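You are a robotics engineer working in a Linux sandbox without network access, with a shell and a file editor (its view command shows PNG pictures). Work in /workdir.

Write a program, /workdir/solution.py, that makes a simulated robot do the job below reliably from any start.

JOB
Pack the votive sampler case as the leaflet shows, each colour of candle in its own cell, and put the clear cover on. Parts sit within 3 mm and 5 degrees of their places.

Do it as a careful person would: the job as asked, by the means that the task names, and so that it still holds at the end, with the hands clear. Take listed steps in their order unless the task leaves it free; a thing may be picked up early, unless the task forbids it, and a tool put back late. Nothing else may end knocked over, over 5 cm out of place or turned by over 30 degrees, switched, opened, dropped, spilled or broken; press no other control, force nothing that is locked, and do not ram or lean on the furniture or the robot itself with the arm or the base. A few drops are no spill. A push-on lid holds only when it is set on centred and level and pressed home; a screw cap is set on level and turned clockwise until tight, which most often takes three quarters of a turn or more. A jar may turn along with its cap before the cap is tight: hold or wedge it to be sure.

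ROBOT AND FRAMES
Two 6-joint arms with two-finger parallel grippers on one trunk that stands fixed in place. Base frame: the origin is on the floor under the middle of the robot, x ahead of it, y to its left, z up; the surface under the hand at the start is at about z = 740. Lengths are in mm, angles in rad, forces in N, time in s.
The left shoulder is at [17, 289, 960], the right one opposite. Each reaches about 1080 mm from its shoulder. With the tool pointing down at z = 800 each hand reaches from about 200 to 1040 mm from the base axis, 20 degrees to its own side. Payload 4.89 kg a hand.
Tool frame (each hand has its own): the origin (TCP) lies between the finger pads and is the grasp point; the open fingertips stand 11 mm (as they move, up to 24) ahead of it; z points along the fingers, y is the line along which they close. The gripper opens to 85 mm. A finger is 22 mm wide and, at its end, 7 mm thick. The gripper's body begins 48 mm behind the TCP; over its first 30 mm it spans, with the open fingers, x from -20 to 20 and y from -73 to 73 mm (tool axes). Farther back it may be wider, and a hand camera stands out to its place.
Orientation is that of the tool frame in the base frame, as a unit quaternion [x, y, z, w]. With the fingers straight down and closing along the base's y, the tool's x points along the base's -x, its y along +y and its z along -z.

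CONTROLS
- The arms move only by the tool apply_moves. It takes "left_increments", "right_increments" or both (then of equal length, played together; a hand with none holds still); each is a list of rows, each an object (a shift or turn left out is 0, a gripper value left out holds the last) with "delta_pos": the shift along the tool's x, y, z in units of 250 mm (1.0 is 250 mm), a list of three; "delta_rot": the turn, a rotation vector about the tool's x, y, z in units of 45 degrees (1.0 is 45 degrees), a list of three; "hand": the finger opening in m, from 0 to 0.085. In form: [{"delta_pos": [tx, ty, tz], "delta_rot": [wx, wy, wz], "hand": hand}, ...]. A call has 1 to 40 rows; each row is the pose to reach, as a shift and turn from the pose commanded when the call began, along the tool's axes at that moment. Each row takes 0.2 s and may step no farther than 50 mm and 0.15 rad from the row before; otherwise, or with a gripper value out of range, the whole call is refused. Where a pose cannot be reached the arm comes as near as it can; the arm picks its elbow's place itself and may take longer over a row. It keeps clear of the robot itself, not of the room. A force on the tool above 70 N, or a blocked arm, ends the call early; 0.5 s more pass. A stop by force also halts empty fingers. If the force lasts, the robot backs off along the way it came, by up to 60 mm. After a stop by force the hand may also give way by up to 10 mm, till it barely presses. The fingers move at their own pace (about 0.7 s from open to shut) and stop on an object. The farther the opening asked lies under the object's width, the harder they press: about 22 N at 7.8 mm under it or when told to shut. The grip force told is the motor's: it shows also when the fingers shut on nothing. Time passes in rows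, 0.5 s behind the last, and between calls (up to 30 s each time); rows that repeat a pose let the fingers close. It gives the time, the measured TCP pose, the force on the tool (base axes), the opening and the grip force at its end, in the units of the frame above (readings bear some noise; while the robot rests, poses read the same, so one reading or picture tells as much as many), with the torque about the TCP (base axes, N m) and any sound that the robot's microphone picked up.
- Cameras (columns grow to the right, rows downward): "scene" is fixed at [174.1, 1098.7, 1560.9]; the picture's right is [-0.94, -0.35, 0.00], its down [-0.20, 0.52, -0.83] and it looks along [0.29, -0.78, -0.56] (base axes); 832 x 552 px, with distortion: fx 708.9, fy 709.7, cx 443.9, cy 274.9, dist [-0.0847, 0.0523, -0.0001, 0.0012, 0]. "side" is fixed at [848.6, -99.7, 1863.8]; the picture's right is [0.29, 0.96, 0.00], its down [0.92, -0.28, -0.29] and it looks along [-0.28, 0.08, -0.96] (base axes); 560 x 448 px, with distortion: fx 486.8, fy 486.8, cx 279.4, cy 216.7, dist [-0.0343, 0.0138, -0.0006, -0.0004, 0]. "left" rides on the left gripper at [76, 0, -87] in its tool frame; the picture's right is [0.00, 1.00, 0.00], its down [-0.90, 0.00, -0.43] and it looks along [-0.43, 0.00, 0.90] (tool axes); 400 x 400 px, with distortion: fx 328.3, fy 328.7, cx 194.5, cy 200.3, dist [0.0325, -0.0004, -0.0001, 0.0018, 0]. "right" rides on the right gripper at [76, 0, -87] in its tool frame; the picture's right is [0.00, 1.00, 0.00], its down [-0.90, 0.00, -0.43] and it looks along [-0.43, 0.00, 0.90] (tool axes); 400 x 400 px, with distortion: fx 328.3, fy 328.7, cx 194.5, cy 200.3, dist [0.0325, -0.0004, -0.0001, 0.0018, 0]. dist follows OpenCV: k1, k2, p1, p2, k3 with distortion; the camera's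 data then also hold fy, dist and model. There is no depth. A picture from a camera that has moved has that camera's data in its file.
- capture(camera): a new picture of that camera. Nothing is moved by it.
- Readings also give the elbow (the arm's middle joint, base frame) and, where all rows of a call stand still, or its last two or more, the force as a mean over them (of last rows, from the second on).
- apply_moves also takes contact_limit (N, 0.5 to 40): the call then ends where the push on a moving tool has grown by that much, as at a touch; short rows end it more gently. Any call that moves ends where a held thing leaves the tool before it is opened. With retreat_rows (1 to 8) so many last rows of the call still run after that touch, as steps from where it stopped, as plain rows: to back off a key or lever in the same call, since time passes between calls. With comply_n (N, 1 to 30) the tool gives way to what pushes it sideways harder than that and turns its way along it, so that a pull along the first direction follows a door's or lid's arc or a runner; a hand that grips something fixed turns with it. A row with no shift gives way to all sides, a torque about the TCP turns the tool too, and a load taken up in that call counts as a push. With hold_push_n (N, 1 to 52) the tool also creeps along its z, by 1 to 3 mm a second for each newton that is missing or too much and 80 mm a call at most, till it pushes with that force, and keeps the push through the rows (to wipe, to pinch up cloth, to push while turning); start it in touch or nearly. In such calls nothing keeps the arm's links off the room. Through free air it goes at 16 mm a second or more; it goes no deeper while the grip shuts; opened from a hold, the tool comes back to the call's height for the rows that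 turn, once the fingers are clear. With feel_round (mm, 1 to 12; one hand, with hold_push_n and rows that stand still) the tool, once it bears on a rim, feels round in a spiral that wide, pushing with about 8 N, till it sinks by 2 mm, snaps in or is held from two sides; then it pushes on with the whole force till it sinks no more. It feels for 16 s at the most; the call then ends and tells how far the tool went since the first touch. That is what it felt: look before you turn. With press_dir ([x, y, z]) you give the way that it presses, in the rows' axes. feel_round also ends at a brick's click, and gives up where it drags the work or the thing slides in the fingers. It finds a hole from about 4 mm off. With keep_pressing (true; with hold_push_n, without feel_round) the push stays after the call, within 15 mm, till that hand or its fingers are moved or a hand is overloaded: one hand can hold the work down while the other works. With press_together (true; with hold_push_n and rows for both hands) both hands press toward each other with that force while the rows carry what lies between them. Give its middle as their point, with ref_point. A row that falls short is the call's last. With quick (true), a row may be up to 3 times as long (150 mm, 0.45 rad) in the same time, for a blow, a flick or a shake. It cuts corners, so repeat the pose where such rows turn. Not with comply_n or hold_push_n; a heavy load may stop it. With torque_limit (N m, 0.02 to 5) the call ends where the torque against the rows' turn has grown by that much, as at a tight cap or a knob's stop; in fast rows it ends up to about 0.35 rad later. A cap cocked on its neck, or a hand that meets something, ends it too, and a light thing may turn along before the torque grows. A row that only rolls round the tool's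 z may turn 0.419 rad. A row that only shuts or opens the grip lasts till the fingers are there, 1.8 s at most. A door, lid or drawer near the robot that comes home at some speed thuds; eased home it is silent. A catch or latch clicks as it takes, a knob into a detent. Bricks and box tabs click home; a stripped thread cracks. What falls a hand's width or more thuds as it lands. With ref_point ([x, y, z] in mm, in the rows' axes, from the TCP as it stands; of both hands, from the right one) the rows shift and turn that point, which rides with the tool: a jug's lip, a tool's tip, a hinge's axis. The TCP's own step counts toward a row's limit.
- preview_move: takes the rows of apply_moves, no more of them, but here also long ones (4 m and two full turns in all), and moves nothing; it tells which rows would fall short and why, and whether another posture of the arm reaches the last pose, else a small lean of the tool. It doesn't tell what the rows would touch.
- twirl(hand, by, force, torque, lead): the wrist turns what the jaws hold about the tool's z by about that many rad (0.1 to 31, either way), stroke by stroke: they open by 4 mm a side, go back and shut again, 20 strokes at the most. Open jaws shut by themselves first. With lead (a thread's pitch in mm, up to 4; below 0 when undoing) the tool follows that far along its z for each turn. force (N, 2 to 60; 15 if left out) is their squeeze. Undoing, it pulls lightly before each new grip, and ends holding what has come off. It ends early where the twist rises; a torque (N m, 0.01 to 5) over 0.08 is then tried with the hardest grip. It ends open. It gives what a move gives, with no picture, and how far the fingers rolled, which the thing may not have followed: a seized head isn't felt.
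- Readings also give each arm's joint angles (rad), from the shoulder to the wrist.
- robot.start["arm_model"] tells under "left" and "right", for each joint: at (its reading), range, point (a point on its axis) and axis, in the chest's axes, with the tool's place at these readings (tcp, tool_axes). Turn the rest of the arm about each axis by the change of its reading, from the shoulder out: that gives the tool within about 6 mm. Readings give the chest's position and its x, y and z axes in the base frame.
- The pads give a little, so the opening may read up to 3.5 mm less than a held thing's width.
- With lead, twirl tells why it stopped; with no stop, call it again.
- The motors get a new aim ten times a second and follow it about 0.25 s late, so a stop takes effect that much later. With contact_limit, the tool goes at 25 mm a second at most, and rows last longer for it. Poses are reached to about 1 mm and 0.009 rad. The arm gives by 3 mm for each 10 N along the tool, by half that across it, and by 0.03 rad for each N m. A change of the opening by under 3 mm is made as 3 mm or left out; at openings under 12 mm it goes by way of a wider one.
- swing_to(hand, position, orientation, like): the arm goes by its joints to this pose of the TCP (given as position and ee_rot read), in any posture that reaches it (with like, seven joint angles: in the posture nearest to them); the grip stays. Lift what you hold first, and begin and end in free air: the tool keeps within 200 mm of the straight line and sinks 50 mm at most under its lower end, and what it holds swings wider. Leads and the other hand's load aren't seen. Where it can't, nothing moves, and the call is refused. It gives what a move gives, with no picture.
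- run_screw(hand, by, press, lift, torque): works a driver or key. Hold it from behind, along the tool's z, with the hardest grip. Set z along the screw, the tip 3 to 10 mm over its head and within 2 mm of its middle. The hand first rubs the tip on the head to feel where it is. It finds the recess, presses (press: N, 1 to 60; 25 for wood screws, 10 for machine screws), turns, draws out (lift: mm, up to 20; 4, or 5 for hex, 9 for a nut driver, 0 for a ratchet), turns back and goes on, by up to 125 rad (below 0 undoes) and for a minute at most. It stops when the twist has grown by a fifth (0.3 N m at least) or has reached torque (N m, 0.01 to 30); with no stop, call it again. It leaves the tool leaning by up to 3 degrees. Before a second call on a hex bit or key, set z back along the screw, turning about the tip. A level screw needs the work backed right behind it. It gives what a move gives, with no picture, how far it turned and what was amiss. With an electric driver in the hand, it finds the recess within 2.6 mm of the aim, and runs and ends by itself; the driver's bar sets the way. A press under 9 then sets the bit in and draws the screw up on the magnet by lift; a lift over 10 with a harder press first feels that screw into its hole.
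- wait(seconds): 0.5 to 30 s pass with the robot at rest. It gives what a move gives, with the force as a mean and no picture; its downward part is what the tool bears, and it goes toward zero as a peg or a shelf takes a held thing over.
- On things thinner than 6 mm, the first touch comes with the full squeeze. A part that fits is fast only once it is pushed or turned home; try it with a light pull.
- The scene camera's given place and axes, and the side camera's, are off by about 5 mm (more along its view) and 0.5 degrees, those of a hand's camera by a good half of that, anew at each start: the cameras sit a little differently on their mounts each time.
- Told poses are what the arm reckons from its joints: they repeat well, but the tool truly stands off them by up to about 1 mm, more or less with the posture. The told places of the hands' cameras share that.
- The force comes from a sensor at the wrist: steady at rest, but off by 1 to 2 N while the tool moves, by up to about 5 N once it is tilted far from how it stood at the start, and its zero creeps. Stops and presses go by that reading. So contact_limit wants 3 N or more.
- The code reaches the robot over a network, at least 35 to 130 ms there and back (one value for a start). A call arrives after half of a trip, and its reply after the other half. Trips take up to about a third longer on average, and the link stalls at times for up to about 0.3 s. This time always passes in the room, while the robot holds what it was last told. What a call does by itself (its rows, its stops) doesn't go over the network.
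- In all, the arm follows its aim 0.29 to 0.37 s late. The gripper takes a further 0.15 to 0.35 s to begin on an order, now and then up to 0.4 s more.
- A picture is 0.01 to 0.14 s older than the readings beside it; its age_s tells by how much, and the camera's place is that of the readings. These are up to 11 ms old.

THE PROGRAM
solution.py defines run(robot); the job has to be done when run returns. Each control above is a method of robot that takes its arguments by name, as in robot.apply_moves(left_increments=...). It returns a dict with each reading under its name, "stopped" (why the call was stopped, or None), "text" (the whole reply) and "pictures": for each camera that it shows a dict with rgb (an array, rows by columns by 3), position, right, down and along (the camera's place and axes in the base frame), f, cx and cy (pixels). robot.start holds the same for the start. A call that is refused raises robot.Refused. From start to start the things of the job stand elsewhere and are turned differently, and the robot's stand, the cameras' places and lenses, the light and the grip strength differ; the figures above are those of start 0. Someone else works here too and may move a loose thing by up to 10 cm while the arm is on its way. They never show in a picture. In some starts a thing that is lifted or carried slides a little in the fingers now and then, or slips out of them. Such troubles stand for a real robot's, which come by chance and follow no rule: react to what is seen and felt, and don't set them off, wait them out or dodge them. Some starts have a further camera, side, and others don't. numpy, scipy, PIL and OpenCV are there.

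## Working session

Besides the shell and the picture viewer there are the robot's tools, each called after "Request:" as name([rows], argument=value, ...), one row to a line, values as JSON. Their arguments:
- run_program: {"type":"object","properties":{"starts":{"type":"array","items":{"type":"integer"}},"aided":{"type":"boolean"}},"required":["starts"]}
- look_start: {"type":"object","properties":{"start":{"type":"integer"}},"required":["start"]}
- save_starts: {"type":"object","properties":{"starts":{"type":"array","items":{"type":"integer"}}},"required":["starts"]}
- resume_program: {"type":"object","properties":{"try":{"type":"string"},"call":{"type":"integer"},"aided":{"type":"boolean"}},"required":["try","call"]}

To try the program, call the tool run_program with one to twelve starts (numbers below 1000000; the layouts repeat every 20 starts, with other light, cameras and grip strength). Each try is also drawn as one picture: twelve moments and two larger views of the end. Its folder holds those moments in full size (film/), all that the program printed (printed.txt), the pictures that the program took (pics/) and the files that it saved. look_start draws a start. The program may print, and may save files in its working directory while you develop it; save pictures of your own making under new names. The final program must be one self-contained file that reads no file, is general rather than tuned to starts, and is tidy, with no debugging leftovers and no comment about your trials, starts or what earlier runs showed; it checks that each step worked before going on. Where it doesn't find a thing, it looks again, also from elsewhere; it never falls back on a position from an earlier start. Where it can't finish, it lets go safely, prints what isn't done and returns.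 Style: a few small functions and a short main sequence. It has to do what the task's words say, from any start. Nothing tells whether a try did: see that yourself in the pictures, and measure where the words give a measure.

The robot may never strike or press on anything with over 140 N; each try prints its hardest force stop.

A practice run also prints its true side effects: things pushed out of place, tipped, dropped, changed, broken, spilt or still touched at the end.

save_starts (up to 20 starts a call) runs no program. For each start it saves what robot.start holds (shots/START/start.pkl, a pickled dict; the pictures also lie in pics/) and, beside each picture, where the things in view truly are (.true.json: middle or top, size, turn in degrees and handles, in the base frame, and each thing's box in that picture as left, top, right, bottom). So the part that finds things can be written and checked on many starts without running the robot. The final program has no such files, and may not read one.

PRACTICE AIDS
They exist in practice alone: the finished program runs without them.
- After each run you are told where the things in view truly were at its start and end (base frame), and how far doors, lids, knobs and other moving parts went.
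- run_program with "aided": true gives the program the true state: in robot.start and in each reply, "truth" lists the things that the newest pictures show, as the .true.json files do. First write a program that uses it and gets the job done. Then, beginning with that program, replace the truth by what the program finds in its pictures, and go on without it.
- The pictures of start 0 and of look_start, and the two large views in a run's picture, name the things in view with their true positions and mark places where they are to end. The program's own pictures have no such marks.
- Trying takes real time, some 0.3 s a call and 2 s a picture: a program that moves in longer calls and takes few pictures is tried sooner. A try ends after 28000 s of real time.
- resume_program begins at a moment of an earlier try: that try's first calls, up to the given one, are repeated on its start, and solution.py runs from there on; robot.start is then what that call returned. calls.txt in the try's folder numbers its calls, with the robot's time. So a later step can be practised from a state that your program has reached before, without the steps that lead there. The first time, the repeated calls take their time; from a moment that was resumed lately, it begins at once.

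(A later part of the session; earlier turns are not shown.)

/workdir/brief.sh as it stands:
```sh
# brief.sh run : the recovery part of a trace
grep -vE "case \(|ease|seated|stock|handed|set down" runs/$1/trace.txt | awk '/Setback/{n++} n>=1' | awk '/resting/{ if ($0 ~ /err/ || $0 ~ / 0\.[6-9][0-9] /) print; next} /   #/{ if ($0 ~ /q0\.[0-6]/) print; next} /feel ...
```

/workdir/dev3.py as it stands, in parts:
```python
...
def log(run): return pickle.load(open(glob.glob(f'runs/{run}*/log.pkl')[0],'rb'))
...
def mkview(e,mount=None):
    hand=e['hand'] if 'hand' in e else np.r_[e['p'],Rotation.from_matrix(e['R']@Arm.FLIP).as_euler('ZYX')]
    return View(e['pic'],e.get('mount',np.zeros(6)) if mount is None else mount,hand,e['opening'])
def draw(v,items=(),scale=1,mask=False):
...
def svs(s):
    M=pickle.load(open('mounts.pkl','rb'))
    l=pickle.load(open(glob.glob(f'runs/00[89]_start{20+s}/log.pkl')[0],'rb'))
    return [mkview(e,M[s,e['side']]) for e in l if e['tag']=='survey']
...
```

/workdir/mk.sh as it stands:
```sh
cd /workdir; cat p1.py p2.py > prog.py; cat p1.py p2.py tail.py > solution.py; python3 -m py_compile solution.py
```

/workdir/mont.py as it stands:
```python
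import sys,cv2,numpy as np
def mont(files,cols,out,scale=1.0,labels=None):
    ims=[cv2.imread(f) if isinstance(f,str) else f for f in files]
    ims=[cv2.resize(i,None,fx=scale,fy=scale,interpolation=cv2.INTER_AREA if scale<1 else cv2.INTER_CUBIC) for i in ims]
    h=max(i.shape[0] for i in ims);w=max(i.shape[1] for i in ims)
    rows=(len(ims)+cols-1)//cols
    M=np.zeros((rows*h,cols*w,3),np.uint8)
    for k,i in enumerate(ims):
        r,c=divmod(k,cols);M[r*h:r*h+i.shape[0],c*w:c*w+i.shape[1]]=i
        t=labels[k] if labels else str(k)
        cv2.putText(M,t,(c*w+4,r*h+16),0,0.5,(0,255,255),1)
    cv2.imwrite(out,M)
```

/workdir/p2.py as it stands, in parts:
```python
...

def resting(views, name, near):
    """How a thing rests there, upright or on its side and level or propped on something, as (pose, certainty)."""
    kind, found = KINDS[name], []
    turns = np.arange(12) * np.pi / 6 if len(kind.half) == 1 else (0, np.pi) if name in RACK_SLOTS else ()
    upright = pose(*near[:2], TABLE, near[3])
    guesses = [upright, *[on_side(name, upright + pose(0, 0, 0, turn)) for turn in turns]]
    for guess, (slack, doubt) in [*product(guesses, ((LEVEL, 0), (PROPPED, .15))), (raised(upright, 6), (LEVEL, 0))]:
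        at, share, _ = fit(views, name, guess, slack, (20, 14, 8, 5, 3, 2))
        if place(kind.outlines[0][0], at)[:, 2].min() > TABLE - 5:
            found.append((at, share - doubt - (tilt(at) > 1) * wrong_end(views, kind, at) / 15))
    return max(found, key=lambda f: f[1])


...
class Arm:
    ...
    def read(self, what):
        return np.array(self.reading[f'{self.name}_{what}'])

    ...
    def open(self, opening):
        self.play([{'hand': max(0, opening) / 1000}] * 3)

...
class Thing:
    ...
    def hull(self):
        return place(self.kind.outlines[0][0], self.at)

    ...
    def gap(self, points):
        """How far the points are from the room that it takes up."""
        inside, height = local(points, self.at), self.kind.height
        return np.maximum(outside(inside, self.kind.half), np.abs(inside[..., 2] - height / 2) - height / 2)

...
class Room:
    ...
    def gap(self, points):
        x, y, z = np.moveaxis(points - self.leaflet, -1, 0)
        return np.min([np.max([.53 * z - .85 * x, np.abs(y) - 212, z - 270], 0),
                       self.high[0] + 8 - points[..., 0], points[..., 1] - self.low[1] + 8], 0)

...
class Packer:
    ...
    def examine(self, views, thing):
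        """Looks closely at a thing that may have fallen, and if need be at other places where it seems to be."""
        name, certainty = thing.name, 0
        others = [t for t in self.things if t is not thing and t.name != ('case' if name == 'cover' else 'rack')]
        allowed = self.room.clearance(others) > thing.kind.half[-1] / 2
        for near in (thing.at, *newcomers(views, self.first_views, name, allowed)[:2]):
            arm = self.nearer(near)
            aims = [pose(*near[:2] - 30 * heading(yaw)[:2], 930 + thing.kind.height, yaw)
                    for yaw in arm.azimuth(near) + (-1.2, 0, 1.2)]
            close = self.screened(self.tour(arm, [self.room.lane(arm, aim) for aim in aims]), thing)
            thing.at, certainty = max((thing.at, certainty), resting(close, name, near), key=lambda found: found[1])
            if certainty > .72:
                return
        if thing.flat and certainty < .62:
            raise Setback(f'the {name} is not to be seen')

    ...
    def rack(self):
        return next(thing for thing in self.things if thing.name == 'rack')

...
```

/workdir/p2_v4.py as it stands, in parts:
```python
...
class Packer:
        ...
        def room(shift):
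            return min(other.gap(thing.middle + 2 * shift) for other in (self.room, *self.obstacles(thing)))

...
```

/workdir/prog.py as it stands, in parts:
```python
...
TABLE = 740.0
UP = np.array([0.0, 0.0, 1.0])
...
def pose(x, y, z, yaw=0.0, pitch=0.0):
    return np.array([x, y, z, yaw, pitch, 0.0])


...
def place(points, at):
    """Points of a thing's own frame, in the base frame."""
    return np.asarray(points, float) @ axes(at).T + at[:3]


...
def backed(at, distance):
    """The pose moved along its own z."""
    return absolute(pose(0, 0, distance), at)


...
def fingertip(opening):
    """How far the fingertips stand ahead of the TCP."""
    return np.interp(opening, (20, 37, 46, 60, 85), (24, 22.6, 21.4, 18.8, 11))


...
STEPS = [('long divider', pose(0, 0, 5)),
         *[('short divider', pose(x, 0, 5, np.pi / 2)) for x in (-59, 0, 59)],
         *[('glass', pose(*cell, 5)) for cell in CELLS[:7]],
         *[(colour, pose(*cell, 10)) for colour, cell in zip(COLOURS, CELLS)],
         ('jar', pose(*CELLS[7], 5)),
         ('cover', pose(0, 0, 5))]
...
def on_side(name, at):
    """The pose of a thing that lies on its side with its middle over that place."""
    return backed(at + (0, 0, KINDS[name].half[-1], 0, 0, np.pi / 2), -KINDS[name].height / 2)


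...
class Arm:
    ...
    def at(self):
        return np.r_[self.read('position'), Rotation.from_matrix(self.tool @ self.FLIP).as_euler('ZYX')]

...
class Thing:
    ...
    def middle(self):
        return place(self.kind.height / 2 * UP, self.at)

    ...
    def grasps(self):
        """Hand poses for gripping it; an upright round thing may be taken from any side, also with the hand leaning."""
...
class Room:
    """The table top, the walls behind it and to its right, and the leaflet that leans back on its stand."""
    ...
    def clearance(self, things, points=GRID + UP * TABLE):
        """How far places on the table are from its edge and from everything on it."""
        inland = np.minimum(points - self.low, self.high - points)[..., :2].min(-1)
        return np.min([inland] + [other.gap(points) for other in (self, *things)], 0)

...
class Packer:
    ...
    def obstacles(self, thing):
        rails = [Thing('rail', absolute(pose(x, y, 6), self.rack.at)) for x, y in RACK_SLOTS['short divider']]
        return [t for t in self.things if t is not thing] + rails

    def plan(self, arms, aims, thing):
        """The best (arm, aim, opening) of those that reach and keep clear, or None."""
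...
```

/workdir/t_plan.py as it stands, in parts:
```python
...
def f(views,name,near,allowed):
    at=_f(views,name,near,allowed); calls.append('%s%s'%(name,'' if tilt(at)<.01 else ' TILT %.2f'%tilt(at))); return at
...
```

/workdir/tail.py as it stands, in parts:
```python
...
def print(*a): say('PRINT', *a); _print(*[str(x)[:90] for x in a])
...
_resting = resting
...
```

Request:
run_program(starts=[42,50,53], aided=true)

```text
start 42: the program ran to its end; ended at 1716 s after 1066 calls; force stops 0; side effects: none; picture: runs/032_start42/film.png
truly, at the start (base frame, mm): sampler case middle [513.0, -113.0, 757.0], turned -8.0 degrees; long divider middle [860.0, 338.0, 760.0], turned -72.0 degrees; short divider middle [801.0, 388.0, 760.0], turned -72.0 degrees; short divider middle [842.0, 262.0, 760.0], turned -72.0 degrees; short divider middle [784.0, 313.0, 760.0], turned -72.0 degrees; votive glass middle [499.0, 48.0, 760.0], turned 21.0 degrees; votive candle middle [533.0, -313.0, 767.0], turned -28.0 degrees; votive glass middle [587.0, 288.0, 760.0], turned -169.0 degrees; votive candle middle [661.0, -313.0, 767.0], turned 36.0 degrees; votive glass middle [643.0, 93.0, 760.0], turned 69.0 degrees; votive candle middle [680.0, -450.0, 767.0], turned -132.0 degrees; votive glass middle [533.0, 194.0, 760.0], turned 43.0 degrees; votive candle middle [763.0, -224.0, 767.0], turned 174.0 degrees; votive glass middle [505.0, 364.0, 760.0], turned -169.0 degrees; votive candle middle [702.0, -235.0, 767.0], turned 98.0 degrees; votive glass middle [684.0, 343.0, 760.0], turned 159.0 degrees
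truly, at the end (base frame, mm): sampler case middle [513.0, -113.0, 757.0], turned -8.0 degrees; long divider middle [860.0, 338.0, 760.0], turned -72.0 degrees; short divider middle [801.0, 388.0, 760.0], turned -72.0 degrees; short divider middle [842.0, 262.0, 760.0], turned -72.0 degrees; short divider middle [784.0, 313.0, 760.0], turned -72.0 degrees; votive glass middle [429.0, -71.0, 765.0], turned 4.0 degrees; votive candle middle [430.0, -70.0, 777.0], turned -1.0 degrees; votive glass middle [587.0, 288.0, 760.0], turned -169.0 degrees; votive candle middle [661.0, -313.0, 767.0], turned 36.0 degrees; votive glass middle [642.0, 94.0, 760.0], turned 69.0 degrees; votive candle middle [680.0, -450.0, 767.0], turned -132.0 degrees; votive glass middle [533.0, 194.0, 760.0], turned 43.0 degrees; votive candle middle [763.0, -224.0, 767.0], turned 174.0 degrees; votive glass middle [505.0, 364.0, 760.0], turned -169.0 degrees; votive candle middle [702.0, -235.0, 767.0], turned 98.0 degrees; votive glass middle [684.0, 343.0, 760.0], turned 159.0 degrees
Setback: practice drop of the glass
Setback: practice drop of the red
Setback: practice drop of the white
Setback: the white is not where it was
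Setback: the white is not where it was
Setback: the white is not where it was
Setback: the white is not where it was
Setback: the white is not where it was
Setback: the white is not where it was
Setback: the white is not where it was
Setback: practice drop of the jar
Setback: the jar is not where it was
Setback: there is no way to grip the jar
Setback: practice drop of the cover
The case is packed and covered.

start 50: the program ran to its end; ended at 1754 s after 1147 calls; force stops 0; side effects: none; picture: runs/032_start50/film.png
truly, at the start (base frame, mm): sampler case middle [494.0, 2.0, 757.0], turned 152.0 degrees; long divider middle [859.0, 270.0, 760.0], turned -90.0 degrees; short divider middle [819.0, 336.0, 760.0], turned -90.0 degrees; short divider middle [819.0, 204.0, 760.0], turned -90.0 degrees; short divider middle [779.0, 270.0, 760.0], turned -90.0 degrees; votive glass middle [920.0, 280.0, 760.0], turned 173.0 degrees; votive candle middle [449.0, -431.0, 767.0], turned 4.0 degrees; votive glass middle [645.0, 254.0, 760.0], turned 11.0 degrees; votive candle middle [661.0, -368.0, 767.0], turned 44.0 degrees; votive glass middle [680.0, 426.0, 760.0], turned -48.0 degrees; votive candle middle [524.0, -422.0, 767.0], turned 128.0 degrees; votive glass middle [672.0, 178.0, 760.0], turned -163.0 degrees; votive candle middle [535.0, -577.0, 767.0], turned -60.0 degrees; votive glass middle [506.0, 395.0, 760.0], turned -109.0 degrees; votive candle middle [490.0, -159.0, 767.0], turned -174.0 degrees; votive glass middle [594.0, 347.0, 760.0], turned -104.0 degrees
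truly, at the end (base frame, mm): sampler case middle [494.0, 2.0, 757.0], turned 152.0 degrees; long divider middle [859.0, 270.0, 760.0], turned -90.0 degrees; short divider middle [819.0, 336.0, 760.0], turned -90.0 degrees; short divider middle [819.0, 204.0, 760.0], turned -90.0 degrees; short divider middle [779.0, 270.0, 760.0], turned -90.0 degrees; votive glass middle [920.0, 280.0, 760.0], turned 173.0 degrees; votive candle middle [430.0, 71.0, 777.0], turned 118.0 degrees; votive glass middle [645.0, 254.0, 760.0], turned 11.0 degrees; votive candle middle [661.0, -368.0, 767.0], turned 44.0 degrees; votive glass middle [680.0, 426.0, 760.0], turned -48.0 degrees; votive candle middle [524.0, -422.0, 767.0], turned 128.0 degrees; votive glass middle [430.0, 71.0, 765.0], turned -133.0 degrees; votive candle middle [535.0, -577.0, 767.0], turned -60.0 degrees; votive glass middle [506.0, 395.0, 760.0], turned -109.0 degrees; votive candle middle [490.0, -159.0, 767.0], turned -174.0 degrees; votive glass middle [594.0, 347.0, 760.0], turned -104.0 degrees
Setback: practice drop of the glass
Setback: practice drop of the red
Setback: practice drop of the white
Setback: the white is not where it was
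Setback: the white is not where it was
Setback: the white is not where it was
Setback: the white is not where it was
Setback: the white is not where it was
Setback: the white is not where it was
Setback: the white is not where it was
Setback: the white is not where it was
Setback: the white is not where it was
Setback: the white is not where it was
Setback: the white is not where it was
Setback: the white is not where it was
Setback: the white is not where it was
Setback: the white is not where it was
Setback: the white is not where it was
Setback: the white is not where it was
Setback: the white is not where it was
Not packed: white, jar, cover

start 53: the program ran to its end; ended at 2268 s after 1335 calls; force stops 0; side effects: none; picture: runs/032_start53/film.png
truly, at the start (base frame, mm): sampler case middle [513.0, -74.0, 757.0], turned -162.0 degrees; long divider middle [802.0, 204.0, 760.0], turned -95.0 degrees; short divider middle [768.0, 273.0, 760.0], turned -95.0 degrees; short divider middle [757.0, 142.0, 760.0], turned -95.0 degrees; short divider middle [722.0, 211.0, 760.0], turned -95.0 degrees; votive glass middle [587.0, 87.0, 760.0], turned -120.0 degrees; votive candle middle [548.0, -420.0, 767.0], turned 55.0 degrees; votive glass middle [669.0, 444.0, 760.0], turned 142.0 degrees; votive candle middle [618.0, -440.0, 767.0], turned 138.0 degrees; votive glass middle [571.0, 163.0, 760.0], turned -180.0 degrees; votive candle middle [668.0, -283.0, 767.0], turned -44.0 degrees; votive glass middle [449.0, 78.0, 760.0], turned -145.0 degrees; votive candle middle [545.0, -532.0, 767.0], turned -120.0 degrees; votive glass middle [561.0, 248.0, 760.0], turned -174.0 degrees; votive candle middle [757.0, -308.0, 767.0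], turned 105.0 degrees; votive glass middle [878.0, 260.0, 760.0], turned 45.0 degrees
truly, at the end (base frame, mm): sampler case middle [513.0, -74.0, 757.0], turned -162.0 degrees; long divider middle [802.0, 204.0, 760.0], turned -95.0 degrees; short divider middle [768.0, 273.0, 760.0], turned -95.0 degrees; short divider middle [757.0, 142.0, 760.0], turned -95.0 degrees; short divider middle [722.0, 211.0, 760.0], turned -95.0 degrees; votive glass middle [606.0, -74.0, 765.0], turned -131.0 degrees; votive candle middle [606.0, -74.0, 777.0], turned -131.0 degrees; votive glass middle [669.0, 444.0, 760.0], turned 142.0 degrees; votive candle middle [635.0, -445.0, 767.0], turned 138.0 degrees; votive glass middle [571.0, 163.0, 760.0], turned -180.0 degrees; votive candle middle [668.0, -283.0, 767.0], turned -44.0 degrees; votive glass middle [449.0, 78.0, 760.0], turned -145.0 degrees; votive candle middle [545.0, -532.0, 767.0], turned -120.0 degrees; votive glass middle [561.0, 248.0, 760.0], turned -174.0 degrees; votive candle middle [757.0, -308.0, 767.0], turned 105.0 degrees; votive glass middle [878.0, 260.0, 760.0], turned 45.0 degrees
Setback: practice drop of the glass
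Setback: practice drop of the red
Setback: the red is not where it was
Setback: practice drop of the white
Setback: the right arm stopped in row 12 (right hand): the arm was blocked (forearm on something ou
Setback: there is no way to grip the jar
Setback: there is no way to grip the jar
Setback: there is no way to grip the jar
Setback: there is no way to grip the jar
Setback: there is no way to grip the jar
Setback: there is no way to grip the jar
Setback: there is no way to grip the jar
Setback: there is no way to grip the jar
Setback: there is no way to grip the jar
Setback: there is no way to grip the jar
Setback: there is no way to grip the jar
Setback: there is no way to grip the jar
Setback: there is no way to grip the jar
Setback: the jar is not where it was
Setback: there is no way to grip the jar
Not packed: jar, cover
```

```bash
cd /workdir && for s in 42 50 53; do echo "== $s"; grep -E "resting|PRINT|STOP|q0\.[0-5]" runs/032_start$s/trace.txt | awk '/drop of the white/{n=1} n' | sed -E 's/PRINT Setback://' | cut -c1-210 | awk -v s=$s 'NR<=9 || (s!=50 && /jar/ && c++<9)'; done
```

```text
== 42
 388 c232  practice drop of the white
 478 c290    #79 white (536.1 -148.0 750.0 | 36.4 0.0 0.0) q0.55 d[-2.  -0.   0.   0.2  0. ]
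 478 c290  the white is not where it was
 546 c335    #93 white (536.5 -147.2 750.0 | 19.8 0.0 0.0) q0.58 d[0.8 0.1 0.  0.5 0. ]
 546 c335  the white is not where it was
 634 c394    #110 white (537.7 -147.4 750.0 | 36.8 0.0 0.0) q0.50 d[-0.9  0.2  0.   0.1  0. ]
 634 c394  the white is not where it was
 703 c439  the white is not where it was
 773 c486    #138 white (538.2 -146.7 750.0 | 22.2 0.0 0.0) q0.59 d[ 1.   0.   0.  -0.1  0. ]
1046 c665  practice drop of the jar
1118 c711    resting? #203 jar (886.7 -344.6 740.0 | 0.1 0.0 0.0) -> (926.1 -317.9 760.5 | -59.9 0.0 90.0) 0.59 
1132 c718    resting? #206 jar (883.0 -346.0 740.0 | 0.0 0.0 0.0) -> (899.4 -304.7 760.5 | -22.0 0.0 90.0) 0.53 
1147 c726    resting? #209 jar (1000.0 -277.0 740.0 | 0.0 0.0 0.0) -> (1002.9 -318.8 760.5 | 180.8 0.0 90.0) 0.53 
1156 c730    #210 jar (932.8 -316.7 760.5 | -57.0 0.0 90.0) q0.43 d[ 2.4  0.  -6.4  2.9  0. ]
1156 c730  the jar is not where it was
1233 c779    resting? #225 jar (879.0 -346.4 740.0 | 0.4 0.0 0.0) -> (857.8 -311.3 760.5 | 40.5 0.0 90.0) 0.57 
1249 c787    resting? #228 jar (880.0 -346.0 740.0 | 0.0 0.0 0.0) -> (880.0 -393.6 760.5 | 178.4 0.0 90.0) 0.54 
1264 c795    resting? #231 jar (520.0 -355.0 740.0 | 0.0 0.0 0.0) -> (540.6 -355.1 760.5 | -89.0 0.0 90.0) 0.46 
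== 50
 462 c273  practice drop of the white
 561 c337    #84 white (504.0 -38.2 750.0 | 17.2 0.0 0.0) q0.57 d[-2.5 -0.3  0.   0.2  0. ]
 561 c337  the white is not where it was
 632 c386    #98 white (505.0 -38.1 750.0 | 34.6 0.0 0.0) q0.57 d[ 1.2 -0.3  0.   0.3  0. ]
 632 c386  the white is not where it was
 702 c433    #112 white (504.9 -38.4 750.0 | 34.2 0.0 0.0) q0.54 d[ 1.1 -0.2  0.  -0.3  0. ]
 702 c433  the white is not where it was
 794 c495    #129 white (503.9 -38.8 750.0 | 17.3 0.0 0.0) q0.56 d[-2.4 -0.   0.   0.1  0. ]
 794 c495  the white is not where it was
== 53
 557 c325  practice drop of the white
 634 c373    resting? #96 white (622.0 -378.9 740.0 | 0.0 0.0 0.0) -> (646.7 -392.7 758.5 | -119.8 0.0 90.0) 0.88 
 727 c419 !! STOP ['pack'] stopped in row 12 (right hand): the arm was blocked (forearm on something outside); the commanded pose is now the measured one [] (480.3 -604.6 947.1 | -41.6 -2.8 0.1) 66.4
 727 c419  the right arm stopped in row 12 (right hand): the arm was blocked (forearm on something outside); the commanded pose is now the measured one
 799 c464    resting? #118 jar (489.2 -614.6 740.0 | -0.0 0.0 0.0) -> (507.0 -639.0 760.5 | -138.1 -0.0 90.0) 0.73 
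 799 c464  there is no way to grip the jar
 877 c512    resting? #133 jar (496.7 -620.6 740.0 | -0.0 0.0 0.0) -> (480.2 -659.6 760.5 | 162.7 0.0 90.0) 0.60 
 892 c520    resting? #136 jar (409.0 -598.0 740.0 | 0.0 0.0 0.0) -> (386.7 -596.5 760.5 | 84.4 0.0 90.0) 0.47 
 908 c528    resting? #139 jar (673.0 -625.0 740.0 | 0.0 0.0 0.0) -> (640.0 -628.8 760.5 | 93.6 0.0 90.0) 0.55 
 908 c528  there is no way to grip the jar
 983 c575    resting? #154 jar (492.1 -616.4 740.0 | 0.1 0.0 0.0) -> (469.8 -589.2 760.5 | 33.9 0.0 90.0) 0.63 
 998 c583    resting? #157 jar (490.0 -616.0 740.0 | 0.0 0.0 0.0) -> (506.7 -639.2 760.5 | -138.6 0.0 90.0) 0.76 
 998 c583  there is no way to grip the jar
1074 c631    resting? #172 jar (491.7 -617.4 740.0 | -0.1 0.0 0.0) -> (468.9 -589.5 760.5 | 34.9 0.0 90.0) 0.63 
1088 c638    resting? #175 jar (493.0 -619.0 740.0 | 0.0 0.0 0.0) -> (470.2 -663.4 760.5 | 151.9 0.0 90.0) 0.56 
1104 c648    resting? #178 jar (385.0 497.0 740.0 | 0.0 0.0 0.0) -> (417.8 497.4 760.5 | -97.7 0.0 90.0) 0.38 
1104 c648  there is no way to grip the jar
1182 c695    resting? #193 jar (494.7 -615.7 740.0 | 0.2 0.0 0.0) -> (532.9 -593.2 760.5 | -54.5 0.0 90.0) 0.59 
```

```bash
cd /workdir && grep -n -B12 "forearm" runs/032_start53/trace.txt | head -14 | cut -c1-220; grep -m1 stock runs/032_start53/trace.txt | cut -c1-700; rm -f v/a.png; python3 - <<'E'
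from dev3 import *
ims=[];lab=[]
for run,ns in (('032_start53',(116,117,118)),('032_start42',(201,202,203))):
    l=log(run)
    for n in ns:
        ims.append(draw(mkview(l[n]),[(f['name'],f['at']) for f in l[n]['fits']])); lab.append(run[-2:]+' #%d'%n)
        print([ (t['name'],t['centre'],t['tilt']) for t in l[n]['truth'] if 'jar' in t['name']])
mont(ims,3,'v/a.png',labels=lab)
E
```

```text
71- 685 c396    #99 case (512.8 -73.8 740.0 | -161.8 0.0 0.0) q0.84 d[-0.2 -0.   0.   0.3  0. ] err [-0.3  0.1  0. ] tilt 0
72- 691 c399    feel 0.2  F[0.6 0.  0.2]
73- 691 c400    #100 white (474.9 -54.8 794.2 | -26.8 0.1 -0.2) q0.98 d[-0.4  0.  -0.   0.   0. ]
74- 691 c400    #100 white (474.8 -54.7 794.3 | -26.8 0.0 -0.2) q0.98 d[-0.6  0.   0.1  0.  -0. ]
75- 691 c400    #100 case (512.2 -74.1 740.0 | -161.8 0.0 0.0) q0.77 d[ 0.7  0.2  0.  -0.   0. ] err [-0.6 -0.5  0. ] tilt 0
76- 696 c403    feel -4.3 touch F[0.1 0.1 1.3]
77- 700 c406    #101 white (473.5 -54.2 750.0 | -26.8 0.0 0.0) q0.70 d[-1.8  0.2  0.   0.1  0. ]
78- 700 c406 seated white True [ 1.1 -1.5]
79- 709 c410    #102 jar (450.7 -590.2 740.0 | -45.1 0.0 0.0) q0.73 d[ 0.2 -0.7  0.   0.   0. ]
80- 710 c412    #103 jar (451.4 -590.6 740.0 | -45.0 0.0 0.0) q0.65 d[0.8 0.2 0.  0.1 0. ]
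81- 715 c414    feel 0.2  F[-0.8  0.2 -0.4]
82- 718 c416 picked jar right (451.5 -590.5 870.1 | -44.9 0.1 0.1) 41.6
83: 727 c419 !! STOP ['pack'] stopped in row 12 (right hand): the arm was blocked (forearm on something outside); the commanded pose is now the measured one [] (480.3 -604.6 947.1 | -41.6 -2.8 0.1) 66.4
84: 727 c419 PRINT Setback: the right arm stopped in row 12 (right hand): the arm was blocked (forearm on something outside); the commanded pose is now the measured one
  92 c59  stock case[516. -73.] rack[762. 209.] cover[771. -89.] red[ 548. -419.] orange[ 618. -439.] yellow[ 667. -283.] green[ 545. -531.] blue[ 757. -307.] purple[ 792. -451.] white[ 657. -597.] glass[587.  88.] glass[449.  79.] glass[571. 164.] glass[461. 298.] glass[879. 262.] glass[561. 249.] glass[669. 445.] jar[ 451. -590.] long divider[803. 206.] short divider[723. 213.] short divider[769. 275.] short divider[757. 144.]
[]
[]
[]
[]
[]
[]
```

View /workdir/v/a.png

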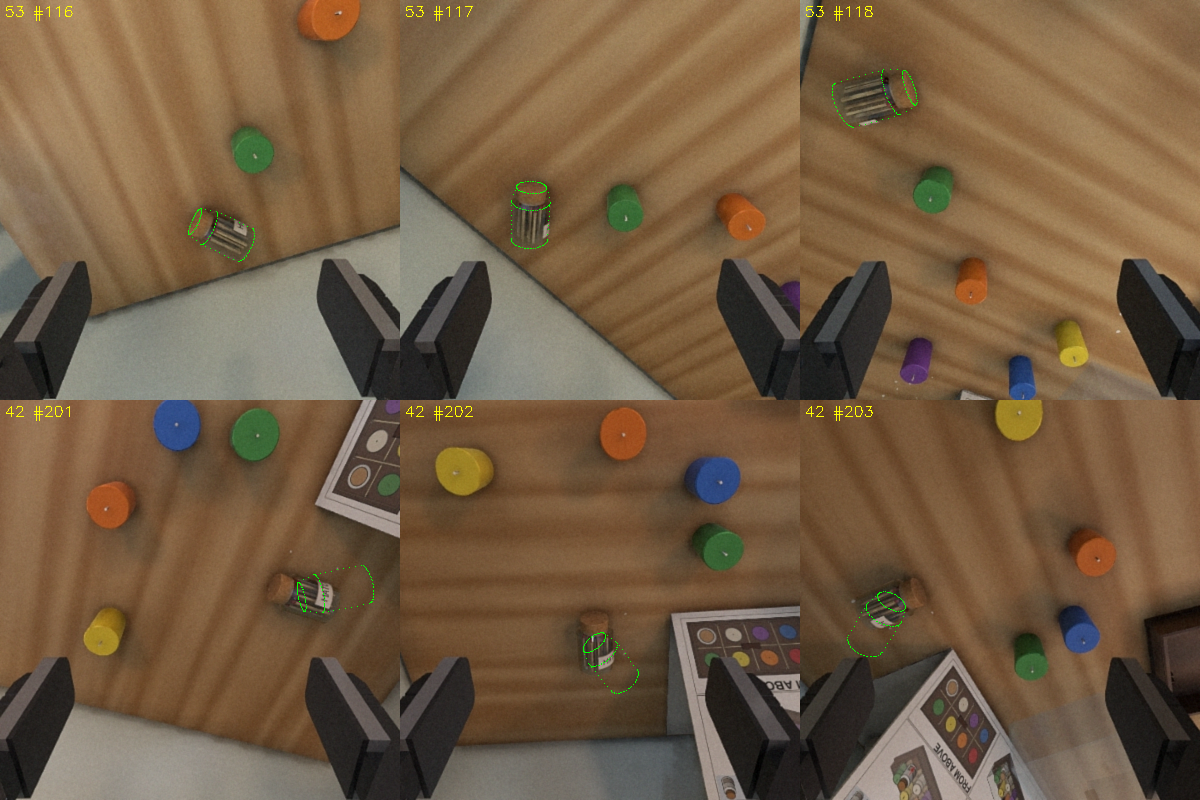

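```bash
cd /workdir && python3 - <<'E'
s=open('p2.py').read()
def rep(a,b,n=1):
    global s
    assert s.count(a)==n,(s.count(a),a)
    s=s.replace(a,b)
rep("def resting(views, name, near):","def resting(views, name, near, rack):")
rep("        if place(kind.outlines[0][0], at)[:, 2].min() > TABLE - 5:\n","        thing = Thing(name, at)\n        if thing.hull[:, 2].min() > TABLE - 5 and rack.gap(thing.middle) > -1:\n")
rep("            thing.at, certainty = max((thing.at, certainty), resting(close, name, near), key=lambda found: found[1])",
    "            thing.at, certainty = max((thing.at, certainty), resting(close, name, near, self.rack), key=lambda f: f[1])")
open('p2.py','w').write(s)
t=open('tail.py').read()
t=t.replace("def resting(views, name, near):\n    at, q = _resting(views, name, near)","def resting(views, name, near, rack):\n    at, q = _resting(views, name, near, rack)")
open('tail.py','w').write(t)
E
sh mk.sh; cat > t_lie.py <<'E'
from dev3 import *
# how often a round thing that lies within 50 mm of where it stood can be gripped
rng=np.random.default_rng(1); import sys
from collections import Counter
C=Counter()
W=pickle.load(open('worlds.pkl','rb')); print(type(W), (list(W.items())[0] if isinstance(W,dict) else W[0]).__class__)
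E
python3 t_lie.py; grep -l worlds.pkl *.py; python3 - <<'E'
import pickle
W=pickle.load(open('/workdir/worlds.pkl','rb')) if False else None
E
sed -n 1,12p t_plan.py
```

```text
<class 'dict'> <class 'tuple'>
t_inv.py
t_lie.py
t_p2.py
t_plan.py
t_reg.py
from dev3 import *
import time,sys
W=pickle.load(open('worlds.pkl','rb'))
_f=prog.fallen; calls=[]
def f(views,name,near,allowed):
    at=_f(views,name,near,allowed); calls.append('%s%s'%(name,'' if tilt(at)<.01 else ' TILT %.2f'%tilt(at))); return at
prog.fallen=f
for s in map(int,sys.argv[1:]):
    vs=svs(s); t0=time.time(); P=Packer(Fake); P.room=Room(vs); names=[n for n,_ in STEPS]; calls.clear()
    for name in ('case','rack', *RACK_SLOTS, 'cover', *COLOURS, 'glass', 'jar'):
        P.things+=P.find(vs,name,['case','rack',*names].count(name),P.things)
    e2=[min(np.hypot(*(t.at[:2]-at[:2])) for t in P.things if t.name==n) for n,at in W[s]['things']]
```

```bash
cd /workdir && cat > t_lie.py <<'E'
from dev3 import *
import sys
from collections import Counter
rng=np.random.default_rng(1)
W=pickle.load(open('worlds.pkl','rb'))
C=Counter()
def leaning(t,leans):
    ahead=fingertip(t.width); c=place(14*UP,t.at)
    return [backed(np.r_[c,t.at[3]+turn,p,r],ahead-8) for turn in (np.pi/2,-np.pi/2) for p,r in leans]
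for s in range(20):
    P=Packer(Fake); P.room=Room(svs(s)); P.things=[Thing(n,np.array(at)) for n,at in W[s]['things']]
    P.case=[t for t in P.things if t.name=='case'][0]
    for name,_ in STEPS:
        t=min((t for t in P.things if t.name==name),key=lambda t:P.case.gap(t.at[:3]))
        if t.round:
            old=t.at; k=0
            while k<3:
                t.at=on_side(name,pose(*old[:2]+rng.normal(0,35,2),TABLE,rng.uniform(-3.14,3.14)))
                if min(o.gap(t.hull).min() for o in (P.room,*P.obstacles(t)))<0 or P.room.clearance([],t.middle[None])[0]<15: continue
                k+=1; g=name if name in('glass','jar') else 'candle'
                a=bool(P.plan(P.arms,t.grasps(),t)); C[g,'n']+=1; C[g,'now']+=a
                C[g,'roll']+=a or bool(P.plan(P.arms,leaning(t,[(0,.3),(0,-.3)]),t))
                C[g,'both']+=a or bool(P.plan(P.arms,leaning(t,list(product((0,.3,-.3),repeat=2))),t))
        P.things.remove(t)
print(sorted(C.items()))
E
OMP_NUM_THREADS=1 timeout 570 python3 t_lie.py
```

```text
Traceback (most recent call last):
  File "/workdir/t_lie.py", line 14, in <module>
    t=min((t for t in P.things if t.name==name),key=lambda t:P.case.gap(t.at[:3]))
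ValueError: min() iterable argument is empty
```

```bash
cd /workdir && python3 -c "
import pickle
W=pickle.load(open('worlds.pkl','rb')); print([(n,a.round()[:3]) for n,a in W[0]['things']])" | cut -c1-900; sed -i "s/^    for name,_ in STEPS:/    P.things=[t for t in P.things if t.name not in RACK_SLOTS]\n    if not any(t.name=='rack' for t in P.things): P.things.append(Thing('rack',pose(0,0,0)))\n    for name,_ in STEPS[4:]:/" t_lie.py; OMP_NUM_THREADS=1 timeout 570 python3 t_lie.py
```

```text
[('case', array([607., -28., 740.])), ('rack', array([787., 263., 740.])), ('cover', array([763., -34., 740.])), ('red', array([ 619., -439.,  740.])), ('orange', array([ 562., -331.,  740.])), ('yellow', array([ 505., -259.,  740.])), ('green', array([466.,   2., 740.])), ('blue', array([ 793., -322.,  740.])), ('purple', array([ 460., -325.,  740.])), ('white', array([ 709., -364.,  740.])), ('glass', array([400., -43., 740.])), ('glass', array([481., 119., 740.])), ('glass', array([970., 236., 740.])), ('glass', array([595., 464., 740.])), ('glass', array([646., 296., 740.])), ('glass', array([493., 344., 740.])), ('glass', array([643., 377., 740.])), ('jar', array([ 463., -154.,  740.]))]
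[(('candle', 'both'), 403), (('candle', 'n'), 420), (('candle', 'now'), 352), (('candle', 'roll'), 387), (('glass', 'both'), 402), (('glass', 'n'), 420), (('glass', 'now'), 376), (('glass', 'roll'), 392), (('jar', 'both'), 58), (('jar', 'n'), 60), (('jar', 'now'), 40), (('jar', 'roll'), 51)]
```

```bash
cd /workdir && sh mk.sh && cp prog.py solution.py && python3 -m pyflakes solution.py 2>&1 | head; awk 'length>125' solution.py | wc -l; wc -l solution.py; sed -n '/^def resting/,/^# ----/p' solution.py
```

```text
python3.13: No module named pyflakes
2
976 solution.py
def resting(views, name, near, rack):
    """How a thing rests there, upright or on its side and level or propped on something, as (pose, certainty)."""
    kind, found = KINDS[name], []
    turns = np.arange(12) * np.pi / 6 if len(kind.half) == 1 else (0, np.pi) if name in RACK_SLOTS else ()
    upright = pose(*near[:2], TABLE, near[3])
    guesses = [upright, *[on_side(name, upright + pose(0, 0, 0, turn)) for turn in turns]]
    for guess, (slack, doubt) in [*product(guesses, ((LEVEL, 0), (PROPPED, .15))), (raised(upright, 6), (LEVEL, 0))]:
        at, share, _ = fit(views, name, guess, slack, (20, 14, 8, 5, 3, 2))
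        thing = Thing(name, at)
        if thing.hull[:, 2].min() > TABLE - 5 and rack.gap(thing.middle) > -1:
            found.append((at, share - doubt - (tilt(at) > 1) * wrong_end(views, kind, at) / 15))
    return max(found, key=lambda f: f[1])


# ---------------------------------------------------------------- the arms
```

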